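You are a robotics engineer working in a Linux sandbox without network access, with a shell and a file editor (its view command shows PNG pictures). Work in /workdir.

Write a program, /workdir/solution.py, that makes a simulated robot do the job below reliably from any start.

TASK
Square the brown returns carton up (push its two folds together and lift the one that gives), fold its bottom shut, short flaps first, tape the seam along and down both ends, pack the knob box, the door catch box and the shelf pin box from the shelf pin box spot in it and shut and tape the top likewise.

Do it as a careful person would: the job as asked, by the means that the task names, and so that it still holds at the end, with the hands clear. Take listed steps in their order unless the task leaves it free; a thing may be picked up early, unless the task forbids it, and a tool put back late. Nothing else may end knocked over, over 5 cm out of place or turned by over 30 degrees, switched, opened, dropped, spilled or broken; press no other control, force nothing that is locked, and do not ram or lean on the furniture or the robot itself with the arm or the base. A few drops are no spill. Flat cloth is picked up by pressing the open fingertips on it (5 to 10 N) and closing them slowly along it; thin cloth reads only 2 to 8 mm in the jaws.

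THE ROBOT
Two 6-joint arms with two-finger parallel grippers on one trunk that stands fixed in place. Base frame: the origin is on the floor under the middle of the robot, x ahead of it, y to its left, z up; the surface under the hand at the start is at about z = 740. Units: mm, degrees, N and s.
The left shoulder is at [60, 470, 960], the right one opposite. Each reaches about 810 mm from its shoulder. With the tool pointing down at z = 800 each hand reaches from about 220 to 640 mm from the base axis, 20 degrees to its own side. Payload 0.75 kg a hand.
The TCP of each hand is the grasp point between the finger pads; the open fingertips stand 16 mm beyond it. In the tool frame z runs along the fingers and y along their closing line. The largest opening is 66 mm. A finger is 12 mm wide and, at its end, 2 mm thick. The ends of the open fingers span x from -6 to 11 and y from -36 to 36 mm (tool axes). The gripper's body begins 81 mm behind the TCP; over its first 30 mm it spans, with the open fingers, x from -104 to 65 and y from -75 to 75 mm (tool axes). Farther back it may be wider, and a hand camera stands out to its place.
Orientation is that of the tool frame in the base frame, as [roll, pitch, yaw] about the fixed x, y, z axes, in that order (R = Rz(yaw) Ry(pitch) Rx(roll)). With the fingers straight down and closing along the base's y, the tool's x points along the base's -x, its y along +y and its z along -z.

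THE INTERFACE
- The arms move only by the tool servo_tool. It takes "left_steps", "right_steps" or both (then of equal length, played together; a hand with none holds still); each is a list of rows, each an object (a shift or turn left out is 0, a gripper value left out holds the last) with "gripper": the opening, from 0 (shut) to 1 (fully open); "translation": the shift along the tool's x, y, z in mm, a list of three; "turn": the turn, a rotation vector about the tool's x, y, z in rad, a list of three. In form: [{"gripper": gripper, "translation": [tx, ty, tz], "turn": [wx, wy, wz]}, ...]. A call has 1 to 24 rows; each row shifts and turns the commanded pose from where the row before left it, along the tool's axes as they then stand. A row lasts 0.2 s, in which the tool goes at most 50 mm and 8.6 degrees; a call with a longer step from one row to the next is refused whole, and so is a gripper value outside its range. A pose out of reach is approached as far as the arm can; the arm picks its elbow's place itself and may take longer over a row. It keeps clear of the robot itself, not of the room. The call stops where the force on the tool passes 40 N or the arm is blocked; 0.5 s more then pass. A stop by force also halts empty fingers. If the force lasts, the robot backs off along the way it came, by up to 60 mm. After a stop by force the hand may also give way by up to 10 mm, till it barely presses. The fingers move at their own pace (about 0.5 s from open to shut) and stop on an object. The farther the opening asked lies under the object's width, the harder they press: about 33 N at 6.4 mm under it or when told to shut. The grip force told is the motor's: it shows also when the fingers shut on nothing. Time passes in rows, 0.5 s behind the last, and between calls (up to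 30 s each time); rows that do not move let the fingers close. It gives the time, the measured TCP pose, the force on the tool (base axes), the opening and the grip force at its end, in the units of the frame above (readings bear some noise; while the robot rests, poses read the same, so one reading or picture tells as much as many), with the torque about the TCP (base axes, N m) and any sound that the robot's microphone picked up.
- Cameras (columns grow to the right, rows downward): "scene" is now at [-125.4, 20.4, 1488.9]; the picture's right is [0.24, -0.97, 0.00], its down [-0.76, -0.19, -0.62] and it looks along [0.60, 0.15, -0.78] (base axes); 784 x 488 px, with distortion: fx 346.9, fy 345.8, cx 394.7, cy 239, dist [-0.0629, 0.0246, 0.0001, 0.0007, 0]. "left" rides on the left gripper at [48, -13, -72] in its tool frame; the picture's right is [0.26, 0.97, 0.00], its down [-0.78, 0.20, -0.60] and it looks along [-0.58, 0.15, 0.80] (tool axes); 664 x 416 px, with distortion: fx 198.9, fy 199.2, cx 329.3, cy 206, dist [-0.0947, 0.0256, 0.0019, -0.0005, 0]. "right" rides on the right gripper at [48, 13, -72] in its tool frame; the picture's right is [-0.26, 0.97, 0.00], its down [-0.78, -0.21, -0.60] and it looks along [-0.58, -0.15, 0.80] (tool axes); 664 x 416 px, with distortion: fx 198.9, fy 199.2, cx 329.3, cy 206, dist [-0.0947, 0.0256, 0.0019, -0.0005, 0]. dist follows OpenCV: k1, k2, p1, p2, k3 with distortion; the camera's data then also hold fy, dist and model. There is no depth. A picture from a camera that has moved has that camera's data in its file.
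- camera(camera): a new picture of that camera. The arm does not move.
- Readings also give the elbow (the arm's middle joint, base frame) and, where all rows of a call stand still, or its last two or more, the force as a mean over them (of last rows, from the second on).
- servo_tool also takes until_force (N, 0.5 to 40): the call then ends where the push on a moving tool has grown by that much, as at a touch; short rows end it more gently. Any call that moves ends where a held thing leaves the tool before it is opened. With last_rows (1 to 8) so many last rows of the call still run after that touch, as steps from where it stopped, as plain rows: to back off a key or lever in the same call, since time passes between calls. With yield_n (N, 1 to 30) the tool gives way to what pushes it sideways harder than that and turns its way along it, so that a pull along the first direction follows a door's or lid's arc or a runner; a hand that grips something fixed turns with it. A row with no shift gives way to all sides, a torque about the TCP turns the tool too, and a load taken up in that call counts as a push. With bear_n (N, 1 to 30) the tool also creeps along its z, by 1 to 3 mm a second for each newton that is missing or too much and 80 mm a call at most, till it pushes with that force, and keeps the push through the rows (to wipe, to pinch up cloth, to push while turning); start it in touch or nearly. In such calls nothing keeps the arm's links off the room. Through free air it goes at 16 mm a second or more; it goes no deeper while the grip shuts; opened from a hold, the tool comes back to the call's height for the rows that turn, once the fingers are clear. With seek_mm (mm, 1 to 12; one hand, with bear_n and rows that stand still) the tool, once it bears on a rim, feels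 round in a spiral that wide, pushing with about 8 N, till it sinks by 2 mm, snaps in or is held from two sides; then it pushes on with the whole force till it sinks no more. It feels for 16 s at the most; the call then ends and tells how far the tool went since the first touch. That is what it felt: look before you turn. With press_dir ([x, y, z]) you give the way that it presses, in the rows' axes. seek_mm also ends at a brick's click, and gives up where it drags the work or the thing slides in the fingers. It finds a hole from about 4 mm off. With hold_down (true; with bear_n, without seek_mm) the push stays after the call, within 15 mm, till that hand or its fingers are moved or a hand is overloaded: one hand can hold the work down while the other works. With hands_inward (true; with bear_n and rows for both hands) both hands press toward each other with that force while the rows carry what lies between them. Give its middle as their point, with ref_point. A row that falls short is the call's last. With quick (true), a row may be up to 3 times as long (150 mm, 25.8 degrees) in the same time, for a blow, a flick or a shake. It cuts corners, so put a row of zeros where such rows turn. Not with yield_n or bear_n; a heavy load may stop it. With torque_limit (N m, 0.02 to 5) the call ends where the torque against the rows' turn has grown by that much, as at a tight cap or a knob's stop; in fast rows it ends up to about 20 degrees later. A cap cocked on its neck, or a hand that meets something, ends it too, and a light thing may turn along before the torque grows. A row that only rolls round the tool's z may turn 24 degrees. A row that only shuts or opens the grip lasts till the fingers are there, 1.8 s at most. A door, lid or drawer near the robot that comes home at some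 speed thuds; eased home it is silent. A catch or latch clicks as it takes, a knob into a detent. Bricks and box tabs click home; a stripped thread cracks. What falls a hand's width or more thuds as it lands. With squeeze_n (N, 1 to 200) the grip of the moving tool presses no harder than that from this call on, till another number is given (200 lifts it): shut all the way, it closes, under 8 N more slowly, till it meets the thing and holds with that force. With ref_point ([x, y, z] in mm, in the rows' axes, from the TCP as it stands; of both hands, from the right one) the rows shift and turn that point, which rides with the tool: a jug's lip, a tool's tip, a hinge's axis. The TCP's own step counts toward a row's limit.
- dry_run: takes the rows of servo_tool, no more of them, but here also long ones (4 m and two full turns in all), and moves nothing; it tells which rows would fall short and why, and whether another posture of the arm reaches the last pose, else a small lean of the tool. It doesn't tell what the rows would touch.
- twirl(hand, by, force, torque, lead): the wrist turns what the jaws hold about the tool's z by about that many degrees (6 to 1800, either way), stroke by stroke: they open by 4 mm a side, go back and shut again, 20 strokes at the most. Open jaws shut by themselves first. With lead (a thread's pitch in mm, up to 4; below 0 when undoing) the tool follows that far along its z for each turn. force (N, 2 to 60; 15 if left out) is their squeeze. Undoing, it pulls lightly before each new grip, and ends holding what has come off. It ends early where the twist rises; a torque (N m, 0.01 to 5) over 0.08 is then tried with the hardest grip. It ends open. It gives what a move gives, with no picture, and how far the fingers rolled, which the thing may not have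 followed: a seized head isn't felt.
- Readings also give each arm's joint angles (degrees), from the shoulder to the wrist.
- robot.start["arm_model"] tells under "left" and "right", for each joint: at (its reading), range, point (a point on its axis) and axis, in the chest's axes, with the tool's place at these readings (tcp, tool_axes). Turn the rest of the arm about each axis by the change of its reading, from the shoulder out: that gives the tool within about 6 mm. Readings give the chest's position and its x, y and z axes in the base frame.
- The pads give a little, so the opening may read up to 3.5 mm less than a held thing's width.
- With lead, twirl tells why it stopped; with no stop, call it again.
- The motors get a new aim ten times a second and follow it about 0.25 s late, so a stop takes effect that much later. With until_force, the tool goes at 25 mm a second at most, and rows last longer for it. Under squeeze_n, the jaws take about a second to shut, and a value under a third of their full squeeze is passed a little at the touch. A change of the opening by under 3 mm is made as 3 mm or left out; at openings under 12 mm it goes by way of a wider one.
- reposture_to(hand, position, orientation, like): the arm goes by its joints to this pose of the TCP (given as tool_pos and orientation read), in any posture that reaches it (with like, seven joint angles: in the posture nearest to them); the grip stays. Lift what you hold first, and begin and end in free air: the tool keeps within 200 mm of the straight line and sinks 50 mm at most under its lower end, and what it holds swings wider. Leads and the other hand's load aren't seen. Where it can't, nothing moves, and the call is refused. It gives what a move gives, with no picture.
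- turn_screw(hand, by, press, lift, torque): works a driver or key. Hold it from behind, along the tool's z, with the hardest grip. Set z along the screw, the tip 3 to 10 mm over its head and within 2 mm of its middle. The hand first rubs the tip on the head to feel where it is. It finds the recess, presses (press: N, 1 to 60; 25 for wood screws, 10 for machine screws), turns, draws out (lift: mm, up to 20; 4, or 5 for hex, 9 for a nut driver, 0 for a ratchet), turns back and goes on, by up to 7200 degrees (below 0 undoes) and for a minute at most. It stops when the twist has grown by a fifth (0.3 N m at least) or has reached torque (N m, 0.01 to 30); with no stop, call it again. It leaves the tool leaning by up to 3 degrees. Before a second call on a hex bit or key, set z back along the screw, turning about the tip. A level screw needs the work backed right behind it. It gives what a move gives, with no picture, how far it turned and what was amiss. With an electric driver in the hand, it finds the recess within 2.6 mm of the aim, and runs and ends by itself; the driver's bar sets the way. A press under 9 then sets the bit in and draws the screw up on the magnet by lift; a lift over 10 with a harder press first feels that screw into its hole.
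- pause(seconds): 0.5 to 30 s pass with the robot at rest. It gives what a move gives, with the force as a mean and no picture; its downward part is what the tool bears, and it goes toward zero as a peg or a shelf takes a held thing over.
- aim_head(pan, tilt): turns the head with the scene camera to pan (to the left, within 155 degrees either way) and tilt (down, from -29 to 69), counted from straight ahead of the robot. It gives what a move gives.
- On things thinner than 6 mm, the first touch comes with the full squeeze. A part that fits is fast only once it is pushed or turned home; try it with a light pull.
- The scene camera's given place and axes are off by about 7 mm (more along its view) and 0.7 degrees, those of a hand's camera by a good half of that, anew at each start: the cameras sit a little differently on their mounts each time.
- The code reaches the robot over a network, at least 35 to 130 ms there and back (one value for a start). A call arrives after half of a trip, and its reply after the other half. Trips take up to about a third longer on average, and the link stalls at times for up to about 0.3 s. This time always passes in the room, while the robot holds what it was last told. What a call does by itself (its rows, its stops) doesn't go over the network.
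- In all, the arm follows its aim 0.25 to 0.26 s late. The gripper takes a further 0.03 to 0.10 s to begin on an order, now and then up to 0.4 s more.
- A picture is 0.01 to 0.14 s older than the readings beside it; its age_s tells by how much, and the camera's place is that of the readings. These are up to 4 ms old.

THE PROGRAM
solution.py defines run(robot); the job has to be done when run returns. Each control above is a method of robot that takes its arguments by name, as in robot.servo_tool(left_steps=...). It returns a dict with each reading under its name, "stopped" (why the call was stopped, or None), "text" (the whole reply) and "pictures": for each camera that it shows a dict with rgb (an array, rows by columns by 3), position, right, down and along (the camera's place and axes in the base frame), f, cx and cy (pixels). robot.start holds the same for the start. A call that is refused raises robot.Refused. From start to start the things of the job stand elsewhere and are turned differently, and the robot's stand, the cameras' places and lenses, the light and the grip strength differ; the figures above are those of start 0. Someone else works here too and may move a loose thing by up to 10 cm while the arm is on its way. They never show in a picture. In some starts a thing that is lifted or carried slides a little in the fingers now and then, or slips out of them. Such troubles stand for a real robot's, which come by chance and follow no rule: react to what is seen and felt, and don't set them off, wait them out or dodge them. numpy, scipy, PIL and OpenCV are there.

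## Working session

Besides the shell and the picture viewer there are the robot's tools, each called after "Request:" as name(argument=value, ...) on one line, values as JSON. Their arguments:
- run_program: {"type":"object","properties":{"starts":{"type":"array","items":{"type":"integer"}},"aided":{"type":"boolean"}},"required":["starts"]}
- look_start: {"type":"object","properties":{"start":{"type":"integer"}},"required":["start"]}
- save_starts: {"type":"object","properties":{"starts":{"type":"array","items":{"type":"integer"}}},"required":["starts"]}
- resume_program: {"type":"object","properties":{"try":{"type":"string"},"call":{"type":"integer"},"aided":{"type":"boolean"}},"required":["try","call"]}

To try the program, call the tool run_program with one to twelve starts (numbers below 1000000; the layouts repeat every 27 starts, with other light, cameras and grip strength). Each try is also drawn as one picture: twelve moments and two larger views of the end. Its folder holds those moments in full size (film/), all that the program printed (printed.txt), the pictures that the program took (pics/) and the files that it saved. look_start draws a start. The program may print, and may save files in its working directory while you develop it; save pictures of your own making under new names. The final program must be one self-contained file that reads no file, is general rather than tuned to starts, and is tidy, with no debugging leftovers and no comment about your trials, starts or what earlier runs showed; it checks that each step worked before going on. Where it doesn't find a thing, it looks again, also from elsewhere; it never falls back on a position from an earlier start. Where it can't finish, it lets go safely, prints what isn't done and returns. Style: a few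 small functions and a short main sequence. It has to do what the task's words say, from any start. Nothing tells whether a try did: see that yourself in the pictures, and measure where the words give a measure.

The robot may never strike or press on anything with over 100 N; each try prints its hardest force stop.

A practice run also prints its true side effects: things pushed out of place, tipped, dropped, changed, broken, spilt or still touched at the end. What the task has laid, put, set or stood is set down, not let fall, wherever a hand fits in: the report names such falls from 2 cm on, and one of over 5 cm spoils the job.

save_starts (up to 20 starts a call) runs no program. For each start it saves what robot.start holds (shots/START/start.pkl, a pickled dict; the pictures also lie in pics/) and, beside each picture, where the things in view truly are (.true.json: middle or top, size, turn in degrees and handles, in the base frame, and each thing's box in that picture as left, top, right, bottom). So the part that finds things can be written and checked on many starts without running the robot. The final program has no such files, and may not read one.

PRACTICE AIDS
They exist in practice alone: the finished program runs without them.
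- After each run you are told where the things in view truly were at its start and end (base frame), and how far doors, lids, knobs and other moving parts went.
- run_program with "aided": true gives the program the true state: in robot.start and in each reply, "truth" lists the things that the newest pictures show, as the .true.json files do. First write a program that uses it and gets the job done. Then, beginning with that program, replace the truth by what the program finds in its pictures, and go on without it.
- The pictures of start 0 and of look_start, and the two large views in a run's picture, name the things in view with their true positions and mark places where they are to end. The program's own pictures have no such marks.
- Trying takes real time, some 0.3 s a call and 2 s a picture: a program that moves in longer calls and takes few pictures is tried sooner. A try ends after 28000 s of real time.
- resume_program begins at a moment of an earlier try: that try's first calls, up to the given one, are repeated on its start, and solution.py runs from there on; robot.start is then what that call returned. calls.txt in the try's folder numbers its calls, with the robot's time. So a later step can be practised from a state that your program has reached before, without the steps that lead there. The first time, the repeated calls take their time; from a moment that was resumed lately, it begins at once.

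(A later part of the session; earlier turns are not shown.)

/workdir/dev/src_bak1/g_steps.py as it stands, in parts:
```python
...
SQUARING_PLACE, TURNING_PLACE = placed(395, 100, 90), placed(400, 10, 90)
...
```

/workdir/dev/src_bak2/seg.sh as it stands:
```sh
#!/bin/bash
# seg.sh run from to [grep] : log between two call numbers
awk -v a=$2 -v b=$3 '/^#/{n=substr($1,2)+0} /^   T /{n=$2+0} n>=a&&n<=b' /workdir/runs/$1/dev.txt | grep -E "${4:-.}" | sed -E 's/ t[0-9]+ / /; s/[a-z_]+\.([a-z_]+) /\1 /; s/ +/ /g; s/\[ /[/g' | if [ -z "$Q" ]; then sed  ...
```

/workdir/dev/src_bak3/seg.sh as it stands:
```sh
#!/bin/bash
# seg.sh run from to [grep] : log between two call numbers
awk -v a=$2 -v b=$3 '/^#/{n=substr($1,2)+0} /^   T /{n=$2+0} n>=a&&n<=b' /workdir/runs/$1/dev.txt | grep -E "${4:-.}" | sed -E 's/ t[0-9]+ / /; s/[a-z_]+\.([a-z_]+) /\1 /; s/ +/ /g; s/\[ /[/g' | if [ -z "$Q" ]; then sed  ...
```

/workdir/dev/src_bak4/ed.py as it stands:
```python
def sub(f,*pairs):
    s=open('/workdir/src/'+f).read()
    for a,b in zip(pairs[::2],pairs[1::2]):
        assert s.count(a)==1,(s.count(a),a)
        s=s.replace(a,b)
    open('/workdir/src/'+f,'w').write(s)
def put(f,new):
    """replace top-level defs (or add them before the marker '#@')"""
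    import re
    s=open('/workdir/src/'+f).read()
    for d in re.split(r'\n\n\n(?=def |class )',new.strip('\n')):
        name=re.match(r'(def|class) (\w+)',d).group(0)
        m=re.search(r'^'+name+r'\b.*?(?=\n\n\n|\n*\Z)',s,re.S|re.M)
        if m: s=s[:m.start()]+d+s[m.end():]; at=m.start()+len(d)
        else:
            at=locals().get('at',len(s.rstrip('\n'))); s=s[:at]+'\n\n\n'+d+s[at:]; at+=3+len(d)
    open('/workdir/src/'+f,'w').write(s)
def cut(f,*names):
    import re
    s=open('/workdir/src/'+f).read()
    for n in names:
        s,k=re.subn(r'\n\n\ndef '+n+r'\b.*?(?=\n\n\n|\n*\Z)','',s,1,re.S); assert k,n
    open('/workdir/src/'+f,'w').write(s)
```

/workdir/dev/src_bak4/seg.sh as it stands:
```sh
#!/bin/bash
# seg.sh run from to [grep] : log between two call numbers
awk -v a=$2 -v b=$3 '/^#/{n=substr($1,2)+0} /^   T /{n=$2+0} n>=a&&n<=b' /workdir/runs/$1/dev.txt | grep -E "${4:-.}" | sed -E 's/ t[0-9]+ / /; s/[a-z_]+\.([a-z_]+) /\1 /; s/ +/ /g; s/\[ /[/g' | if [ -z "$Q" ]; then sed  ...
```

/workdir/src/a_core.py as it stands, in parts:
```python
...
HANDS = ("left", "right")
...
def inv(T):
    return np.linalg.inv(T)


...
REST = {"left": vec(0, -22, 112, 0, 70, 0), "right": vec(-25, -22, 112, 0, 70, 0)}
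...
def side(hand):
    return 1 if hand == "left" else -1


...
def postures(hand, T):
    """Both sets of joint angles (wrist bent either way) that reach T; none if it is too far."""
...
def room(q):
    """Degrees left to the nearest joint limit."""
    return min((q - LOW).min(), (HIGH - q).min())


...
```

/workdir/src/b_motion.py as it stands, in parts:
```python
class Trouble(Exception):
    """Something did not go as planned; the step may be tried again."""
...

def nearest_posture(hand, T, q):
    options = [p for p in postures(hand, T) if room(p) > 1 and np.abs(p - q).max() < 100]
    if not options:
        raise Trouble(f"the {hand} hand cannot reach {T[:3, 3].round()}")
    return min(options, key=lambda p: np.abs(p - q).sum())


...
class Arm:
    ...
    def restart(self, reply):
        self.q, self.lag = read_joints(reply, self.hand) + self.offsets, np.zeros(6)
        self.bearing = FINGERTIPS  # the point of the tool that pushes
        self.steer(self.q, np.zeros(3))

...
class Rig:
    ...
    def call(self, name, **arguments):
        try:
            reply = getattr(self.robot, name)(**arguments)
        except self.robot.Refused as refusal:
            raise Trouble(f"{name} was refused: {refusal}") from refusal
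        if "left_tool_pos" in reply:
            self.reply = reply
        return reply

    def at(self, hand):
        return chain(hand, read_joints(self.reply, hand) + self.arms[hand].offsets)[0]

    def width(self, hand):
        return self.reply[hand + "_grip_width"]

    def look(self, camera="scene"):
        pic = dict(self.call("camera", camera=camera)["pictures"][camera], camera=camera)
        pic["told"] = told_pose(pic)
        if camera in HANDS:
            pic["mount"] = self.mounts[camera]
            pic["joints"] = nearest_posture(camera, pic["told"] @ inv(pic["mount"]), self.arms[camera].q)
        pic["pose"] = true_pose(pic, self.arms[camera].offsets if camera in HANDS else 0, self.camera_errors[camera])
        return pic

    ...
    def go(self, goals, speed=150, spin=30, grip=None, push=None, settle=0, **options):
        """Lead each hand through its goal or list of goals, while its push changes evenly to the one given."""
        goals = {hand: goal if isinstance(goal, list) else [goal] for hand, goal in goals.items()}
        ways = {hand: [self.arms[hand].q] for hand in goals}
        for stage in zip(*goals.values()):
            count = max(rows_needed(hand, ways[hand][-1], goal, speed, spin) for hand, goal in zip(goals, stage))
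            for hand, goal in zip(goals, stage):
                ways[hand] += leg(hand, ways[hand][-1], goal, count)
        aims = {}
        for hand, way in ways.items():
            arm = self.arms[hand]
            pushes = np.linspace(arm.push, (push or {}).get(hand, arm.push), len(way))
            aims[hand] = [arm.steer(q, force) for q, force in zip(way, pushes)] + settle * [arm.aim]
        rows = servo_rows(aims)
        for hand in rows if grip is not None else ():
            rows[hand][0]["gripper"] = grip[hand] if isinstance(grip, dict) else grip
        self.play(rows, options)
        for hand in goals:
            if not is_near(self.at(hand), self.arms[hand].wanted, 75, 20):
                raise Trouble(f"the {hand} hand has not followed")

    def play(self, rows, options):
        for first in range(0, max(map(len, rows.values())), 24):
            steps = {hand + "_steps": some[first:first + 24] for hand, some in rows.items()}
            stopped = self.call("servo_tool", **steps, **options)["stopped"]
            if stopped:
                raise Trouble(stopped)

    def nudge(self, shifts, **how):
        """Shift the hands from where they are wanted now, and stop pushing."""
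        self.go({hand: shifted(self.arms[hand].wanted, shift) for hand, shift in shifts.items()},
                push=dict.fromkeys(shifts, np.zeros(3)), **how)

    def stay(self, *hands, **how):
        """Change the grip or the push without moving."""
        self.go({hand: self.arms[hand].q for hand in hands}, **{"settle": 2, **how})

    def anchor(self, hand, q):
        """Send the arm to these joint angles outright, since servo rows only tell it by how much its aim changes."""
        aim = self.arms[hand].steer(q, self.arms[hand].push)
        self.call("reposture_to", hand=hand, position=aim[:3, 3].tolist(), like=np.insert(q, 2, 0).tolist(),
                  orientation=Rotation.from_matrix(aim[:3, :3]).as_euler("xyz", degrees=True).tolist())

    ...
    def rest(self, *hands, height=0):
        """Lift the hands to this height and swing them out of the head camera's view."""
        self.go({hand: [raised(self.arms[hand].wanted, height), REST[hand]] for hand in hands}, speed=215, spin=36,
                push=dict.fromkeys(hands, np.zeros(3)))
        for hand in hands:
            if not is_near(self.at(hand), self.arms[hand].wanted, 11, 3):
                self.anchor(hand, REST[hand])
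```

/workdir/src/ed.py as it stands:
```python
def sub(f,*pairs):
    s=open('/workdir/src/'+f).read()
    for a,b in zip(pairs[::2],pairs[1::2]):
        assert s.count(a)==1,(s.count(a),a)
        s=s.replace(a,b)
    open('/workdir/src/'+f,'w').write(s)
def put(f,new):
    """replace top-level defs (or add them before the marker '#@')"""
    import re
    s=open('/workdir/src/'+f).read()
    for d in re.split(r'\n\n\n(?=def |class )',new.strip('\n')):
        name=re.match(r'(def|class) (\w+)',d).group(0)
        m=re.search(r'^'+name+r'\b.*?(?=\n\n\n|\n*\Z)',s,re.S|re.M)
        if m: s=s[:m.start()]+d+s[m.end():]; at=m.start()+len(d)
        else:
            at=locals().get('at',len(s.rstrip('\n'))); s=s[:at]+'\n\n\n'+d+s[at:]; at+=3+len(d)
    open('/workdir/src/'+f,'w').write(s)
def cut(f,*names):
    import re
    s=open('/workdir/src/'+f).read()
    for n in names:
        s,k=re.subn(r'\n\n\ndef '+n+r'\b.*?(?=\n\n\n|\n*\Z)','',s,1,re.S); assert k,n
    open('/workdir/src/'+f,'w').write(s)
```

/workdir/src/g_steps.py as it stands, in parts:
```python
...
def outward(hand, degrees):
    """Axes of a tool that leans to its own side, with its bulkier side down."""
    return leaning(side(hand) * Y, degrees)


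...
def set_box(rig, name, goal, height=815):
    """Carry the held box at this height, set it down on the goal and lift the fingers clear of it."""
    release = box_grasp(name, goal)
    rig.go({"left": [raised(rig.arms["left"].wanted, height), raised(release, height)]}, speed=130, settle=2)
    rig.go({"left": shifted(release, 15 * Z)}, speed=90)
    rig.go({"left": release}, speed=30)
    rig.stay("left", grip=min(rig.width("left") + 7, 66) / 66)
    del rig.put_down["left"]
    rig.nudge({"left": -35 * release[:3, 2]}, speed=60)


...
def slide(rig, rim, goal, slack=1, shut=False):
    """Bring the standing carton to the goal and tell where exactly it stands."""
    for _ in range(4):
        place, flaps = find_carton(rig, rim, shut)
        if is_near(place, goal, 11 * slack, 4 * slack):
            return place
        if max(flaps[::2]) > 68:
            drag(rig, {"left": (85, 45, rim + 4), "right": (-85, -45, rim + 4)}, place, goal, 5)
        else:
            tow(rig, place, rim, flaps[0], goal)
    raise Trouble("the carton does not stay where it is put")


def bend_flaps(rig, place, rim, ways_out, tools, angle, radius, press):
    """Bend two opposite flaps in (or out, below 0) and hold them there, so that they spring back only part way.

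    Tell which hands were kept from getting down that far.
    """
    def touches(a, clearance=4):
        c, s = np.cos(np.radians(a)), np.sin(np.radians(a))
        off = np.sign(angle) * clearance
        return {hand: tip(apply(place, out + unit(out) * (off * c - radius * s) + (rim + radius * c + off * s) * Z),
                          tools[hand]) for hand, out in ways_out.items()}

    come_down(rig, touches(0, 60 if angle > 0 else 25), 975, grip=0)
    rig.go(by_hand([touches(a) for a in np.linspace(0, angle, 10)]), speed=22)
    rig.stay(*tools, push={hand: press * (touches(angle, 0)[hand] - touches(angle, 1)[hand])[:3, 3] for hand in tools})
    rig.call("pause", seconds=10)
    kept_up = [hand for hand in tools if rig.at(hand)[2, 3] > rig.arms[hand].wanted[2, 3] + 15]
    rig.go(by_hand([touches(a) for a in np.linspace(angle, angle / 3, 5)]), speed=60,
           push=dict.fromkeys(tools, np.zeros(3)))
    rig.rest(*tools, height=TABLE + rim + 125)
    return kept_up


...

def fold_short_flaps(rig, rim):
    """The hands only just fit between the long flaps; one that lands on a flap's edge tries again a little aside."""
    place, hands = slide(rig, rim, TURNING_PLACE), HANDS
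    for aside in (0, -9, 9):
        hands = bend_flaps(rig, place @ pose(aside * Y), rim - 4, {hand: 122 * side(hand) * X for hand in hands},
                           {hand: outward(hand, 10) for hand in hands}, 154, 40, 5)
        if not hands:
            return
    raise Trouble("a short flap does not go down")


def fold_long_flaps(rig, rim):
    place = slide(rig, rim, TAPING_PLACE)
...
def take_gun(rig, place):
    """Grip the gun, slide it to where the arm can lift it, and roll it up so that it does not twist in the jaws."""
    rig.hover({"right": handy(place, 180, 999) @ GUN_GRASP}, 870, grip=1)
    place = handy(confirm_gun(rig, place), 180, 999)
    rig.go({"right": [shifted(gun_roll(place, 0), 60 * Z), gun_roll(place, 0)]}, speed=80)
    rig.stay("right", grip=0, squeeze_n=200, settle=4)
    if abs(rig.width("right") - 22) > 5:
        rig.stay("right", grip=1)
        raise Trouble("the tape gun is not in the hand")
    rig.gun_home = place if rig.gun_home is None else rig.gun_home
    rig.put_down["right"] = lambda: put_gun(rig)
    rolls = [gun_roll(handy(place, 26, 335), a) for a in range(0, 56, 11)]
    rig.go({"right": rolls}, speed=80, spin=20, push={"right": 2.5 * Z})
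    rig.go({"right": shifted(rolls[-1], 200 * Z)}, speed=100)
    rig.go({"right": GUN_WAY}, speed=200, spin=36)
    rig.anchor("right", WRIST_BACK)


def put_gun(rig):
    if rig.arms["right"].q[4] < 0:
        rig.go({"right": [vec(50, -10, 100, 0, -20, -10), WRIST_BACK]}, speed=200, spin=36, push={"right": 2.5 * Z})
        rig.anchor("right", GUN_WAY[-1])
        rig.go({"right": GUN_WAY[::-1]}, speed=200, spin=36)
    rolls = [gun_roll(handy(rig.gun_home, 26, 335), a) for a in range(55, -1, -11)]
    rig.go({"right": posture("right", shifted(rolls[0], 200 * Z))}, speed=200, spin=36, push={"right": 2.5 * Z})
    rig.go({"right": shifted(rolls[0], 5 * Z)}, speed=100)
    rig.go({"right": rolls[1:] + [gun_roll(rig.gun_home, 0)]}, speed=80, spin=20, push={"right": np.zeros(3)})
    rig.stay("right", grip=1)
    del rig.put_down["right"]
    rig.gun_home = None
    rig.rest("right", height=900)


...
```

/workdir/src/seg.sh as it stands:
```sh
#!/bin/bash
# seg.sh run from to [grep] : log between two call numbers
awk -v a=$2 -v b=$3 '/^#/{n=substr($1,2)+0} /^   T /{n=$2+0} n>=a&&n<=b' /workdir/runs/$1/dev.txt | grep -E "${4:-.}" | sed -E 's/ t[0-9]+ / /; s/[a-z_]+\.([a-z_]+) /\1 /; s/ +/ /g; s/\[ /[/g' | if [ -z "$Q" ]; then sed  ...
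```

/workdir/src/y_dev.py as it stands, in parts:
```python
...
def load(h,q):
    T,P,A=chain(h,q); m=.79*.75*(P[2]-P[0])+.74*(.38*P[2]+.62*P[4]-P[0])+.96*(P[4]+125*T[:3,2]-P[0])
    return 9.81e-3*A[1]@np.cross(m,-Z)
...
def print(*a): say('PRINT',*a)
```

```bash
cd /workdir/src; echo 22; Q=1 ./seg.sh 059_start22 190 219; echo; echo 24; Q=1 ./seg.sh 059_start24 144 196 | grep -v "confirm\|rest "
```

```text
22
#190 bend_flaps l p[452 -27 982] e[1 1 -8] a0 F[-1 0 -4] g0.0 q[42 40 52 32 65 122] L10.0
#190 bend_flaps r p[354 -123 994] e[0 3 0] a0 F[6 7 0] g0.0 q[54 0 110 -11 35 21] L6.0
#191 rest l p[372 471 1075] e[1 1 2] a1 F[6 -1 4] g0.0 q[-1 -22 112 0 73 -3] L3.2
#191 rest r p[344 -597 1076] e[2 5 3] a1 F[7 -2 2] g0.0 q[-22 -22 112 -1 69 5] L3.3
 T 192 car[335,-126,876]-50/90 red[488,-531,769]-15/0
 fit fit_carton [406 -80 740] 129.0 [1 54 94 55 92] d50/19 s812 q1.38
CHECK long1 True
== tape1 at call 192 cpu 176
 fit fit_carton [406 -80 740] 129.1 [2 57 97 56 93] d50/19 s827 q1.40
 fit find_gun [483 -536 769] -15.9 [] d86/26 s331 q1.62
#195 hover l p[373 -46 1052] e[-3 -2 3] a1 F[-5 10 -3] g65.9 q[60 27 60 -7 61 9] L9.0
 T 196 th88 bb=53 fb=53 lb=91 rb=91 bt=-1 ft=2 lt=0
 fit confirm [407 -80 740] 129.2 [2 57 97 56 93] d0/0 s705 q1.27
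 fit confirm [407 -80 740] 129.3 [2 57 97 56 93] d1/0 s705 q1.27
#197 come_down l p[372 -45 1006] e[-4 -1 -2] a0 F[1 -1 3] g65.9 q[60 27 68 -7 53 10] L9.0
#198 tape_seam l p[374 -47 959] e[-2 -4 10] a2 F[1 -2 10] g65.7 q[60 29 76 -8 43 12] L9.1
#199 stay l p[374 -45 946] e[-3 -2 -3] a1 F[4 -7 22] g65.5 q[60 30 77 -9 42 12] L9.1
#200 hover r p[435 -537 869] e[2 2 -1] a0 F[-7 0 2] g65.9 q[-9 14 110 -1 55 175] L6.5
TROUBLE 201 the right hand cannot reach [442. -530. 869.] ['tape_seam', 'take_gun', 'confirm_gun', 'look', 'look', 'nearest_posture']
PRINT tape the bottom: the right hand cannot reach [442. -530. 869.]
#202 nudge l p[373 -41 964] e[-1 4 -27] a4 F[-4 4 -1] g65.9 q[59 30 71 -7 50 10] L9.2
#203 nudge l p[374 -44 1002] e[1 1 -34] a5 F[-4 5 -4] g65.9 q[59 30 63 -6 59 9] L9.2
#204 rest l p[373 461 1078] e[2 -9 5] a6 F[7 -1 3] g65.9 q[4 -20 108 -6 78 2] L3.4
#205 anchor l p[369 470 1075] e[-2 0 2] a0 F[7 0 4] g65.9 q[-1 -22 112 0 74 -2] L3.2
#206 anchor l p[368 470 1074] e[-3 0 2] a0 F[5 0 3] g65.9 q[-1 -22 112 0 74 -2] L3.2
#207 nudge r p[439 -537 910] e[1 0 -4] a1 F[0 -1 -5] g65.9 q[-9 11 105 -1 63 175] L6.4
#208 nudge r p[439 -537 954] e[2 0 -6] a0 F[1 0 -6] g65.9 q[-9 8 100 -1 70 175] L6.3
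#209 nudge r p[440 -538 999] e[3 -1 -5] a0 F[1 0 -5] g65.9 q[-9 6 94 -1 78 175] L6.2
#210 nudge r p[440 -538 1045] e[2 -1 -5] a0 F[1 0 -5] g65.9 q[-9 5 87 -1 87 175] L6.1
#211 rest r p[343 -602 1072] e[1 0 -1] a0 F[7 -2 4] g65.9 q[-23 -21 112 -1 69 5] L3.4
#212 anchor r p[341 -603 1075] e[-1 -1 2] a0 F[8 -3 4] g65.9 q[-24 -22 112 -1 69 4] L3.3
 T 213 car[338,-96,876]-56/90
 fit fit_carton [419 -59 740] 124.3 [2 90 90 90 90] d32/14 s150 q0.74
 fit fit_carton [417 -60 740] 125.9 [1 90 90 90 90] d32/16 s188 q0.79
 tint [0 0 -2 0 1 3 4 6 5 4 4 -4 -1 1 1]
CHECK tape1 False
 fit fit_carton [416 -57 740] 123.3 [3 45 93 57 90] d29/13 s785 q1.36
TROUBLE 218 the right hand cannot reach [436. -102. 1058.] ['tape_seam', 'slide', 'tow', 'come_down', 'hover', 'posture', 'nearest_posture']
PRINT tape the bottom: the right hand cannot reach [436. -102. 1058.]
#219 rest l p[372 470 1073] e[1 0 1] a1 F[-4 2 -1] g65.9 q[-1 -22 112 0 73 -2] L3.2

24
 T 144 car[321,3,876]-92/90 red[420,-550,769]10/0 th90
 fit fit_carton [404 9 740] 89.6 [1 2 3 0 1] d39/20 s901 q1.58
 fit fit_sleeve [260 173 740] 90.3 [1] d257/0 s188 q0.75
 fit fit_sleeve [455 10 740] 90.0 [90] d40/0 s311 q0.95
CHECK stand True
== short1 at call 144 cpu 123
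 fit fit_carton [405 8 740] 89.4 [0 1 3 1 1] d38/21 s884 q1.57
#146 hover l p[406 193 979] e[0 -2 1] a0 F[-9 6 -4] g0.0 q[34 14 88 13 69 124] L7.2
#146 hover r p[403 -177 978] e[1 2 0] a0 F[-7 -7 -4] g0.0 q[38 15 87 3 72 123] L7.3
 T 147 bb=0 fb=0 rb=-0 bt=0 ft=1 lt=0 rt=-0
#148 come_down l p[407 192 980] e[0 -3 1] a0 F[-6 4 -1] g0.0 q[34 14 88 13 69 124] L7.2
#148 come_down r p[404 -176 980] e[1 3 1] a0 F[-6 -5 -2] g0.0 q[38 15 86 3 72 123] L7.3
#150 bend_flaps l p[403 107 910] e[-3 -7 6] a1 F[9 -12 2] g0.0 q[43 26 82 13 60 131] L8.4
#150 bend_flaps r p[404 -87 929] e[1 10 25] a4 F[5 10 8] g0.0 q[46 27 79 3 63 130] L8.5
#151 stay l p[403 108 909] e[-3 -6 5] a2 F[9 -17 4] g0.0 q[43 26 83 13 59 130] L8.4
#151 stay r p[405 -92 924] e[2 6 20] a3 F[1 8 8] g0.0 q[46 27 80 3 63 130] L8.5
#153 bend_flaps l p[406 105 967] e[0 -1 1] a0 F[3 -4 -3] g0.0 q[43 25 73 11 71 133] L8.4
#153 bend_flaps r p[404 -91 963] e[0 -1 -4] a1 F[-1 -1 -5] g0.0 q[46 28 70 2 75 132] L8.6
#155 hover r p[412 -178 978] e[0 1 0] a0 F[-4 -2 0] g0.0 q[37 17 85 3 72 123] L7.4
 T 156 car[318,4,876]-91/90 th89 bb=-0 lb=91 rb=84 bt=-1 ft=2
#157 come_down r p[412 -176 978] e[1 2 0] a0 F[-1 -1 1] g0.0 q[37 17 85 3 72 123] L7.4
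#159 bend_flaps r p[419 -91 941] e[7 7 36] a5 F[6 7 19] g0.0 q[45 27 76 2 65 129] L8.6
#160 stay r p[424 -97 940] e[12 1 36] a5 F[7 7 24] g0.0 q[44 27 77 2 64 129] L8.5
#162 bend_flaps r p[413 -91 962] e[0 -1 -5] a1 F[0 -1 -5] g0.0 q[45 29 68 2 76 132] L8.7
#164 hover r p[394 -178 977] e[0 1 -1] a0 F[-8 -7 -3] g0.0 q[38 14 89 3 71 124] L7.1
 T 165 car[322,7,876]-91/90 th88 bb=1 bt=2 ft=1
#166 come_down r p[394 -177 978] e[0 1 0] a0 F[-4 -3 0] g0.0 q[38 14 89 3 71 124] L7.1
#168 bend_flaps r p[396 -95 904] e[1 2 0] a1 F[8 10 1] g0.0 q[46 28 82 3 63 131] L8.4
#169 stay r p[398 -101 903] e[4 -3 -2] a0 F[7 9 2] g0.0 q[46 28 82 3 63 131] L8.4
#171 bend_flaps r p[398 -89 966] e[3 1 0] a1 F[7 9 0] g0.0 q[47 26 72 2 74 133] L8.5
 T 173 car[319,-39,876]-91/90 red[420,-550,769]10/0
 fit fit_carton [402 -35 740] 89.9 [2 3 93 1 98] d6/20 s839 q1.58
 fit short_flaps_are_in [403 -35 740] 90.0 [2 3 93 1 99] d1/0 s859 q1.60
CHECK short1 True
== long1 at call 173 cpu 147
 fit fit_carton [402 -34 740] 89.6 [2 4 94 0 97] d5/20 s833 q1.57
#175 hover r p[324 -80 1056] e[1 1 -1] a0 F[-8 -10 -6] g52.5 q[51 14 75 9 79 -41] L7.4
 T 176 bb=1 fb=0 lb=91 rb=87 bt=1 ft=1 lt=0 rt=-0
#177 come_down r p[325 -79 1042] e[2 1 -2] a0 F[2 2 4] g52.5 q[51 14 78 10 77 -42] L7.4
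#178 tow r p[322 -66 998] e[2 1 -2] a0 F[2 2 4] g52.5 q[52 17 82 10 70 -42] L7.6
#179 stay r p[322 -65 998] e[2 1 -3] a0 F[2 1 6] g2.6 q[52 17 82 10 70 -43] L7.6
#180 tow r p[366 -156 998] e[1 1 -2] a0 F[-9 -6 -3] g2.6 q[39 19 79 12 87 -95] L7.5
#181 stay r p[367 -157 998] e[2 0 -2] a0 F[-9 -6 -3] g53.1 q[38 19 78 12 87 -95] L7.5
#182 tow r p[378 -165 1041] e[1 0 -3] a0 F[-10 -7 -5] g53.1 q[37 20 70 12 96 -94] L7.6
 T 184 car[346,-141,876]-50/90 red[420,-550,769]10/0
 fit fit_carton [412 -80 740] 131.4 [2 3 87 2 88] d50/21 s617 q1.21
#185 hover l p[520 27 997] e[-2 -2 1] a0 F[-17 12 -5] g0.0 q[33 47 38 39 70 121] L10.5
#185 hover r p[296 -181 998] e[0 1 -2] a0 F[0 2 5] g0.0 q[56 -15 126 -18 35 20] L4.1
 T 186 th88 bb=1 fb=1 lb=91 rb=84 bt=0 ft=1 lt=0 rt=-0
#187 come_down l p[521 27 998] e[-1 -2 2] a1 F[-12 8 -3] g0.0 q[33 47 37 39 70 121] L10.5
#187 come_down r p[295 -181 996] e[-1 1 -3] a0 F[-1 0 2] g0.0 q[56 -15 126 -18 35 20] L4.1
#189 bend_flaps l p[445 -44 955] e[11 5 13] a2 F[5 2 9] g0.0 q[44 41 56 38 51 123] L10.2
#189 bend_flaps r p[388 -103 949] e[3 1 4] a1 F[0 0 10] g0.0 q[51 10 108 -16 28 16] L6.9
#190 stay l p[442 -45 946] e[8 4 4] a1 F[6 1 12] g0.0 q[45 42 57 38 50 122] L10.2
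#190 stay r p[387 -103 947] e[3 1 2] a1 F[-1 1 14] g0.0 q[51 10 108 -17 27 16] L6.9
#192 bend_flaps l p[458 -27 997] e[-1 1 7] a1 F[-14 12 -4] g0.0 q[42 41 48 36 61 126] L10.2
#192 bend_flaps r p[362 -124 994] e[2 1 1] a0 F[8 8 0] g0.0 q[52 1 110 -15 35 15] L6.0
 T 194 car[350,-144,876]-51/90 red[420,-550,769]10/0
 fit fit_carton [418 -82 740] 130.8 [1 57 94 55 92] d53/21 s616 q1.31
CHECK long1 True
== tape1 at call 194 cpu 172
 fit fit_carton [418 -82 740] 130.9 [1 60 94 56 93] d53/21 s598 q1.29
TROUBLE 195 the right hand cannot reach [459. -111. 1059.] ['tape_seam', 'slide', 'tow', 'come_down', 'hover', 'posture', 'nearest_posture']
PRINT tape the bottom: the right hand cannot reach [459. -111. 1059.]
```

```bash
cd /workdir/src; echo 21; Q=1 ./seg.sh 059_start21 312 345
```

```text
21
#313 rest l p[371 469 1077] e[0 -1 4] a1 F[7 0 5] g65.9 q[-2 -23 112 4 71 2] L3.2
 fit is_packed [416 -51 772] -0.9 [15 -26] d26/1 s60 q0.68
CHECK pack1 False
 T 314 kno[300,401,759]-91/0
 fit fit_carton [393 4 740] 87.1 [-1 -30 1 -33 1] d37/23 s942 q1.64
 fit find_box [300 400 740] 88.0 [-10 -23] d40/88 s185 q1.39
 fit find_box [300 400 740] 87.9 [-25 -17] d0/0 s185 q1.39
#316 hover l p[300 402 848] e[0 0 -2] a0 F[1 1 5] g65.9 q[5 -4 141 21 44 -97] L3.7
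#317 pick_box l p[298 401 823] e[-2 -1 -3] a1 F[1 0 4] g65.9 q[5 0 142 24 39 -101] L3.9
 fit confirm [302 401 740] 88.5 [-27 -11] d2/1 s710 q1.32
 fit confirm [302 401 740] 88.4 [-20 -13] d2/1 s711 q1.32
#319 pick_box l p[300 403 773] e[-2 0 -3] a0 F[2 0 4] g65.9 q[4 11 144 32 28 -109] L4.4
#320 stay l p[300 403 773] e[-2 1 -3] a0 F[3 1 5] g54.2 q[4 11 144 31 27 -109] L4.4
#321 nudge l p[303 403 826] e[1 1 2] a0 F[-1 0 0] g34.4 q[4 0 142 24 39 -100] L3.9
 !! 321 stopped in row 4 (left hand): the held thing left the tool; the commanded pose is now the measured one {}
TROUBLE 321 stopped in row 4 (left hand): the held thing left the tool; the commanded pose is now the measured one ['pack', 'pick_box', 'nudge', 'go', 'play', 'play']
PRINT pack the knob box: stopped in row 4 (left hand): the held thing left the tool; the commanded pose is now the measured one
#322 nudge l p[302 404 1046] e[-1 1 0] a0 F[0 -1 -5] g0.0 q[4 -22 116 16 86 -85] L2.9
#323 anchor l p[303 404 1048] e[0 1 3] a0 F[0 -1 -5] g0.0 q[4 -22 115 16 86 -85] L2.9
#324 set_box l p[300 402 812] e[-2 0 -3] a1 F[2 0 3] g0.0 q[4 3 143 25 36 -102] L4.0
#325 set_box l p[301 402 793] e[-1 0 2] a0 F[-5 4 27] g0.0 q[4 7 144 29 32 -106] L4.2
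#326 set_box l p[301 402 794] e[-1 -1 18] a1 F[-4 0 5] g0.0 q[4 7 144 29 31 -106] L4.2
 !! 326 stopped in row 3 (left hand): the force on the tool passed its limit at 62 N (the readings are from after the stop); the commanded pose is now the mea {}
#327 rest r p[342 -601 1073] e[0 1 0] a0 F[7 -4 4] g0.0 q[-24 -22 112 0 70 -1] L3.3
#328 anchor r p[341 -600 1074] e[-1 1 1] a0 F[5 -4 1] g0.0 q[-24 -22 112 -1 70 -1] L3.3
 T 329 kno[301,400,759]-92/0 bb=90 fb=90 lb=90 bt=-34
 fit fit_carton [393 6 740] 86.8 [-1 -31 -1 -32 2] d38/23 s941 q1.61
 fit find_box [302 400 740] 86.1 [-7 -18] d40/86 s120 q1.09
 fit find_box [302 400 740] 86.2 [-14 -22] d0/0 s120 q1.10
#331 hover l p[307 401 874] e[5 0 24] a2 F[0 0 -7] g65.8 q[4 -8 138 21 49 -97] L3.6
#332 pick_box l p[304 401 846] e[2 0 20] a1 F[2 0 4] g65.8 q[4 -4 141 23 43 -100] L3.8
 fit confirm [299 401 740] 89.1 [-18 -23] d3/3 s591 q1.28
 fit confirm [299 401 740] 89.1 [-5 -4] d3/3 s591 q1.28
#334 pick_box l p[301 402 797] e[3 -1 20] a1 F[2 0 3] g65.8 q[4 6 144 29 31 -106] L4.1
#335 stay l p[299 402 795] e[1 0 18] a1 F[1 0 3] g0.0 q[4 6 144 29 31 -106] L4.2
#336 stay l p[300 402 794] e[1 0 18] a1 F[-1 0 2] g65.9 q[4 6 144 29 31 -106] L4.2
TROUBLE 336 the knob box is not in the hand ['pack', 'pick_box']
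PRINT pack the knob box: the knob box is not in the hand
#337 nudge l p[301 403 1014] e[1 1 0] a0 F[0 1 -6] g65.9 q[4 -22 122 16 80 -86] L2.9
#338 anchor l p[300 404 1018] e[0 1 4] a1 F[2 1 -4] g65.9 q[4 -23 121 16 80 -86] L2.8
#339 set_box l p[301 403 813] e[-1 0 -2] a1 F[2 0 4] g65.9 q[4 3 142 24 37 -101] L4.1
#340 set_box l p[300 403 790] e[-2 1 -1] a1 F[3 0 4] g65.9 q[4 8 143 28 31 -105] L4.3
#341 set_box l p[300 402 775] e[-2 0 -1] a1 F[3 0 4] g65.9 q[5 11 144 31 28 -108] L4.4
#342 stay l p[299 402 774] e[-3 0 -2] a1 F[2 0 4] g65.9 q[5 11 144 31 28 -108] L4.4
#343 nudge l p[303 410 811] e[1 0 1] a0 F[-3 -2 -6] g65.9 q[3 3 143 25 36 -103] L4.1
#344 nudge l p[303 410 856] e[1 0 1] a0 F[-1 -1 -6] g65.9 q[3 -6 140 21 46 -98] L3.7
#345 nudge l p[304 411 902] e[2 1 2] a1 F[-1 0 -7] g65.9 q[2 -12 136 18 57 -94] L3.3
```

```bash
cd /workdir/runs; for d in 0[45]*; do [ -f $d/dev.txt ] && grep -B1 -E '!! [0-9]+ .*left the tool' $d/dev.txt | grep '^#' | sed "s/^/$d /" | cut -c1-130; done; echo; echo anchors with stops; for d in 05*; do [ -f $d/dev.txt ] && grep -A1 -E '^#.*anchor' $d/dev.txt | grep '!!' | sed "s/^/$d /" | cut -c1-220; done | head; cd ../src; grep -n "TROUBLE" /workdir/runs/055_start4/dev.txt | cut -c1-200 | head -5
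```

```text
050_start2 #468 t1220 pack.set_box l p[460 336 971] e[61 331 1] a2 F[1 0 0] g22.7 q[15 11 94 6 73 -80] L6.7
054_start7 #334 t783 pick_box.nudge l p[545 354 817] e[1 -2 1] a1 F[1 1 -1] g22.5 q[10 38 82 11 59 -90] L8.9
055_start1 #308 t755 pick_box.nudge l p[540 355 822] e[-3 -3 -2] a1 F[0 0 0] g32.2 q[8 37 83 15 62 -85] L8.7
055_start15 #348 t833 pack.nudge l p[459 286 819] e[0 0 -1] a1 F[-2 2 0] g25.5 q[20 27 102 13 49 -84] L7.6
055_start4 #273 t575 tape_seam.put_gun r p[575 -535 1143] e[17 -33 9] a85 F[1 0 2] g0.0 q[-11 -3 100 24 20 110] L6.2
056_start11 #55 t113 pick_box.nudge l p[461 152 813] e[-1 0 -3] a1 F[-1 0 0] g17.3 q[36 36 86 7 48 -48] L8.8
057_start19 #347 t875 pick_box.nudge l p[460 359 822] e[1 1 2] a0 F[-2 1 0] g25.6 q[10 24 106 14 52 -93] L7.1
059_start21 #321 t826 pick_box.nudge l p[303 403 826] e[1 1 2] a0 F[-1 0 0] g34.4 q[4 0 142 24 39 -100] L3.9

anchors with stops
418:TROUBLE 273 stopped in row 6 (right hand): the held thing left the tool; the commanded pose is now the measured one ['tape_seam', 'put_gun', 'go', 'play', 'play']
549:TROUBLE 346 the door catch box has been moved ['pack', 'pick_box', 'confirm_box', 'confirm']
570:TROUBLE 363 the door catch box has been moved ['pack', 'pick_box', 'confirm_box', 'confirm']
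591:TROUBLE 380 the door catch box has been moved ['pack', 'pick_box', 'confirm_box', 'confirm']
```

```bash
cd /workdir/src; Q=1 ./seg.sh 055_start4 266 274 '^#|!!|T '; python3 - <<'EOF'
import pickle
L=pickle.load(open('/workdir/runs/055_start4/log.pkl','rb'))
for n,name,k,r in L:
    if 268<=n<=274: print(n,name,round(r['t'],1),r.get('right_grip_width'),{a:b for a,b in r.items() if 'sound' in a or 'heard' in a})
EOF
sed -n '270,276p' /workdir/runs/055_start4/calls.txt | cut -c1-250; Q=1 ./seg.sh 050_start2 464 469 '^#|!!'
```

```text
 T 266 red[263,115,1127]-55/89
#267 nudge l p[451 -7 994] e[0 -3 -3] a1 F[-2 1 -6] g0.0 q[38 48 38 44 80 -75] L10.3
#268 nudge l p[449 296 1056] e[-2 1 -1] a0 F[14 -2 2] g0.0 q[5 17 79 45 96 -106] L7.2
#269 rest l p[369 470 1077] e[-2 0 5] a0 F[8 -1 4] g0.0 q[-1 -23 112 3 69 3] L3.2
#271 put_gun r p[579 -557 1292] e[2 4 2] a3 F[-9 2 -8] g21.8 q[-10 -5 100 1 -19 101] L6.1
#272 anchor r p[566 -561 1152] e[1 -2 -1] a1 F[0 -2 -1] g21.8 q[-11 -5 100 1 19 103] L6.0
#273 put_gun r p[575 -535 1143] e[17 -33 9] a85 F[1 0 2] g0.0 q[-11 -3 100 24 20 110] L6.2
 !! 273 stopped in row 6 (right hand): the held thing left the tool; the commanded pose is now the measured one {'heard': 'thud'}
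PRINT tape the bottom: stopped in row 6 (right hand): the held thing left the tool; the commanded pose is now the measured one
#274 rest l p[373 471 1070] e[2 1 -2] a1 F[-8 1 -4] g0.0 q[-1 -21 112 2 69 3] L3.4
268 servo_tool 559.7 22.8 {}
269 servo_tool 564.3 22.8 {}
270 servo_tool 569.7 21.8 {}
271 servo_tool 571.2 21.8 {}
272 reposture_to 572.8 21.8 {}
273 servo_tool 574.9 0.0 {'heard': 'thud'}
274 servo_tool 575.9 0.0 {}
270 569.7 s servo_tool
271 571.2 s servo_tool
272 572.8 s reposture_to
273 574.9 s servo_tool
274 575.9 s servo_tool
275 576.6 s reposture_to
276 581.0 s servo_tool
#464 pick_box l p[458 359 770] e[0 0 -2] a0 F[2 -1 3] g65.9 q[12 30 108 12 41 -93] L7.3
#465 stay l p[457 360 767] e[-1 1 -5] a0 F[0 0 4] g49.3 q[12 30 108 11 41 -93] L7.3
#466 nudge l p[459 359 817] e[2 0 -3] a1 F[-1 0 -6] g49.3 q[12 24 106 9 49 -90] L7.2
#468 set_box l p[460 336 971] e[61 331 1] a2 F[1 0 0] g22.7 q[15 11 94 6 73 -80] L6.7
 !! 468 stopped in row 7 (left hand): the held thing left the tool; the commanded pose is now the measured one {'heard': 'thud'}
#469 nudge l p[459 338 1087] e[0 1 -3] a0 F[-9 3 -6] g0.0 q[15 10 73 5 94 -76] L6.7
```

```bash
cd /workdir/src; cat dry.py; cat lib.py | head -70
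```

```text
#!/usr/bin/env python3
# nominal kinematic play-through of the steps: reach, load, clearances
import sys,os,pickle,glob
os.makedirs('/tmp/dry',exist_ok=True); os.chdir('/tmp/dry')
for f in glob.glob('*'): os.remove(f)
exec(compile(open('/workdir/solution.py').read(),'/workdir/solution.py','exec'))
BODY=np.array([(2,0,16),(0,75,-81),(0,-75,-81),(-104,21,-96),(-104,-21,-96),(65,0,-72),(0,0,-200)],float)
class Fake:
    class Refused(Exception): pass
    start=pickle.load(open('/workdir/shots/25/start.pkl','rb'))
class Dry(Rig):
    def call(s,name,**k): s.calls+=1; return {'stopped':None}
    def at(s,h): return s.arms[h].wanted
    def width(s,h): return 50 if h=='left' else 22
rig=Dry(Fake()); rig.calls=0; seen=[]
row=Arm.steer
def spy(s,q,push):
    jump=np.abs(q-s.q).max(); r=row(s,q,push); B=apply(s.wanted,BODY); w=caller()
    seen.append((s.hand,w,load(s.hand,q),-room(q),-abs(q[4]),jump,-B[1:,2].min(),max([b[0] for b in B if b[2]<1040 and -450<b[1]<50]+[0]),-min([b[2] for b in B if b[0]<180]+[999])))
    return r
def caller(): return [f.name for f in traceback.extract_stack() if f.name not in('spy','go','caller','<listcomp>')][-1]
Arm.steer=spy
def test(name,f,*a):
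    seen.clear(); n=rig.calls
    try: f(rig,*a)
    except Trouble as e: print('  TROUBLE',e,[x.name for x in traceback.extract_tb(e.__traceback__)]); [rig.arms[h].steer(REST[h],0*Z) for h in HANDS]
    o=f'{name} c{rig.calls-n}: '
    for i,(k,lim) in enumerate((('load',10),('room',-12),('q5',-12),('jump',14),('low',-770),('leaflet',620),('platf',-880)),2):
        if not seen: break
        b=max(seen,key=lambda s:s[i])
        if b[i]>lim: o+=f'{k} {abs(b[i]):.1f} ({b[0][0]} {b[1]}) '
    print(o)
def feed(name,*v):
    it=list(v); globals()[name]=lambda *a,**k:it.pop(0) if len(it)>1 else it[0]
exec(open('/workdir/src/'+(sys.argv[1] if len(sys.argv)>1 else 't_dry.py')).read())
import glob,pickle,sys,os,time
for f in sorted(glob.glob('/workdir/src/[a-h]_*.py')): exec(compile(open(f).read(),f,'exec'))
np.set_printoptions(precision=2,suppress=True,linewidth=200)
def load(run,pat=''):
    d=glob.glob(f'/workdir/runs/{run}' if '_' in run else f'/workdir/runs/{run}*')[0]
    P=[p for p in pickle.load(open(d+'/pics.pkl','rb')) if pat in p['file']]
    for p in P:
        p['rgb']=cv2.imread(d+'/'+p['file'])[:,:,::-1].copy(); p['run']=os.path.basename(d)
    return P
def sheet(ims,cols,name='m'):
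    ims=list(ims); H=max(i.shape[0] for i in ims); W=max(i.shape[1] for i in ims)
    ims=[cv2.copyMakeBorder(i,0,H-i.shape[0],0,W-i.shape[1],0) for i in ims]
    while len(ims)%cols: ims.append(0*ims[0])
    cv2.imwrite(f'/workdir/pics/{name}.png',np.vstack([np.hstack(ims[r:r+cols]) for r in range(0,len(ims),cols)])[:,:,::-1])
def _e(o,t,r): return vec(*o),pose(t,turn(np.radians(r)))
E25={'left':_e((.64,.08,-.1,-.17,-1.19,3.15),(2.7,-2.8,-5.2),(-.3,-.03,-.09)),'right':_e((-1.16,-.12,0,1.54,1.51,-.4),(.6,2.2,-2.3),(-.46,-.17,-.13)),'scene':_e([0]*6,(.8,-.6,7.7),(-.73,.39,-.36))}
def fix25(P):
    for p in P: p['pose']=true_pose(p,*E25[p['camera']])
    return P
def draw(p,segs,k=3,pad=25,col=(0,255,0),more=()):
    im=cv2.resize(p['rgb'],None,fx=k,fy=k,interpolation=cv2.INTER_CUBIC); al=[]
    for S,c in ((segs,col),)+tuple(more):
        for a,b in S:
            uv=(project(p,np.linspace(a,b,8))+.5)*k-.5; al.append(uv); cv2.polylines(im,[(uv*8).astype(np.int32)],False,c,1,cv2.LINE_AA,3)
    al=np.vstack(al); x0,y0=np.maximum(al.min(0)-pad*k,0).astype(int); x1,y1=(al.max(0)+pad*k).astype(int)
    return im[y0:y1,x0:x1]
def wire(T,size):
    C=np.array([(x,y,z) for x in(-.5,.5) for y in(-.5,.5) for z in(0,1)]); W=apply(T,C*size)
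    return [(W[i],W[j]) for i in range(8) for j in range(i) if abs(C[i]-C[j]).sum()==1]
def load6(run):
    P=load(run); mounts={}
    for p in P:
        p['told']=p['pose']=told_pose(p); h=p['camera']
        if h in HANDS:
            p['mount']=mounts.setdefault(h,inv(read_pose(p['reply'],h))@p['pose']); p['joints']=nearest_posture(h,p['told']@inv(p['mount']),p['joints'][h])
    return P
import json
def shot(s):
    p=dict(pickle.load(open(f'/workdir/shots/{s}/start.pkl','rb'))['pictures']['scene'],camera='scene',file=str(s)); p['told']=p['pose']=told_pose(p)
    f=glob.glob(f'/workdir/shots/{s}/pics/*scene*.true.json'); t=json.load(open(f[0])) if f else []
    p['truth']={x['name'].replace('brown returns ','').replace('carton ',''):x for x in (t if isinstance(t,list) else t['things'])}; return p
yw=lambda T:np.degrees(np.arctan2(T[1,0],T[0,0]))
def true_state(T):
    """('sleeve',pose,angle) or (rim,pose,[skew,near,right,far,left])"""
    l=T.get('left wall'); f=T.get('carton')
    if not l: return None
    ax=np.array(l['axis'])
    if abs(ax[2])<.05: return 'sleeve',placed(*(2*np.array(l['centre'])-l['pivot'])[:2],np.degrees(np.arctan2(ax[1],ax[0]))-90)@pose((-120,0,0)),[l['now']]
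    if abs(ax[2])<.995 or not f: return None
    z=f['centre'][2]
    if min(abs(z-876),abs(z-792))>4: return None
    P=placed(*f['centre'][:2],f['yaw']%180); n=P[:3,1]; P=placed(*(np.array(l['centre'])-122*P[:3,0])[:2],f['yaw']%180)
    names=[f'{k} bottom flap' for k in('front','right','back','left')] if z>830 else [f'{k} top flap' for k in('back','right','front','left')]
    return BOTTOM_UP if z>830 else TOP_UP,P,[l['now']-90]+[T[k]['now'] if k in T else np.nan for k in names]
def segs(shape,P,b=()): return [(u,v) for c in shape(*[np.array([x]) for x in b]) for w in [apply(P,c[0])] for u,v in zip(w,np.roll(w,-1,0))]
```

```bash
cd /workdir/src; cat > z1.py <<'EOF'
from ed import *
sub('b_motion.py',
'''def nearest_posture(hand, T, q):
    options = [p for p in postures(hand, T) if room(p) > 1 and''','''def nearest_posture(hand, T, q, margin=1):
    options = [p for p in postures(hand, T) if room(p) > margin and''',
'''inv(pic["mount"]), self.arms[camera].q)''','''inv(pic["mount"]), self.arms[camera].q, -10)''',
'''            self.reply = reply
        return reply
''','''            self.reply = reply
        if reply["stopped"]:
            raise Trouble(reply["stopped"])
        return reply
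''',
'''            stopped = self.call("servo_tool", **steps, **options)["stopped"]
            if stopped:
                raise Trouble(stopped)
''','''            self.call("servo_tool", **steps, **options)
''',
'''    def look(self, camera''','''    def holds(self, hand):
        return 15 < self.width(hand) < 63

    def look(self, camera''',
'''                raise Trouble(f"the {hand} hand has not followed")
''','''                raise Trouble(f"the {hand} hand has not followed")
            if hand in self.put_down and not self.holds(hand):
                raise Trouble(f"the {hand} hand has lost what it held")
''')
sub('g_steps.py',
'''    rig.stay("left", grip=min(rig.width("left") + 7, 66) / 66)
    del rig.put_down["left"]
''','''    del rig.put_down["left"]
    rig.stay("left", grip=min(rig.width("left") + 7, 66) / 66)
''',
'''    rig.stay("right", grip=1)
    del rig.put_down["right"]
    rig.gun_home = None
''','''    del rig.put_down["right"]
    rig.gun_home = None
    rig.stay("right", grip=1)
''',
"max(flaps[::2]) > 68","flaps[0] > 30")
put('g_steps.py','''
def fold_short_flaps(rig, rim):
    """The hands only just fit between the long flaps; one that lands on a flap's edge tries again a little aside."""
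    ways_out, tools = {hand: 122 * side(hand) * X for hand in HANDS}, {hand: outward(hand, 10) for hand in HANDS}
    for aside in (10, -10, 0):
        kept_up = bend_flaps(rig, slide(rig, rim, TURNING_PLACE), rim - 4, ways_out, tools, 154, 40, 5)
        if not kept_up:
            return
        for hand in kept_up:
            ways_out[hand][1] = aside
    raise Trouble("a short flap does not go down")
''')
sub('g_steps.py',"wanted[2, 3] + 15]","wanted[2, 3] + 12]")
put('h_main.py','''
def withdraw(rig, hand):
    """Put down what the hand carries, or let go of what it pinches, and bring it to rest."""
    arm = rig.arms[hand]
    arm.restart(rig.call("pause", seconds=2))
    if hand in rig.put_down and rig.holds(hand):
        rig.nudge({hand: np.clip(1090 - arm.wanted[2, 3], 0, 220 if hand == "left" else 120) * Z}, speed=80)
        rig.anchor(hand, arm.q)
        rig.put_down[hand]()
    rig.put_down.pop(hand, None)
    if 1.5 < rig.width(hand) < 15:
        rig.stay(hand, grip=0.6)
    with suppress(Trouble):
        while rig.at(hand)[2, 3] < 1035:
            rig.nudge({hand: 45 * Z})
    if arm.q[4] > 0:
        with suppress(Trouble):
            rig.rest(hand)
    rig.anchor(hand, REST[hand])


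def recover(rig):
    """Withdraw both hands, and tell whether that has worked."""
    away = list(HANDS)
    for hand in 3 * HANDS:
        with suppress(Trouble):
            if hand in away:
                withdraw(rig, hand)
                away.remove(hand)
    return not away
''') if 0 else None
EOF
./py z1.py; python3 - <<'EOF'
import pickle,glob,collections
c=collections.Counter()
for f in glob.glob('/workdir/runs/05[5-9]*/log.pkl'):
    for n,name,k,r in pickle.load(open(f,'rb')):
        c[name,'stopped' in r,str(r.get('stopped'))[:40],'left_joint angles' in r]+=1
for k,v in c.items(): print(k,v)
EOF
```

```text
('aim_head', True, 'None', True) 30
('servo_tool', True, 'None', True) 7289
('camera', True, 'None', False) 3681
('reposture_to', True, 'None', True) 198
('pause', True, 'None', True) 133
('servo_tool', True, 'stopped in row 15 (left hand): the force', True) 1
('servo_tool', True, 'stopped in row 4 (left hand): the held t', True) 5
('servo_tool', True, 'stopped in row 6 (right hand): the held ', True) 1
('servo_tool', True, 'stopped in row 3 (left hand): the force ', True) 1
```

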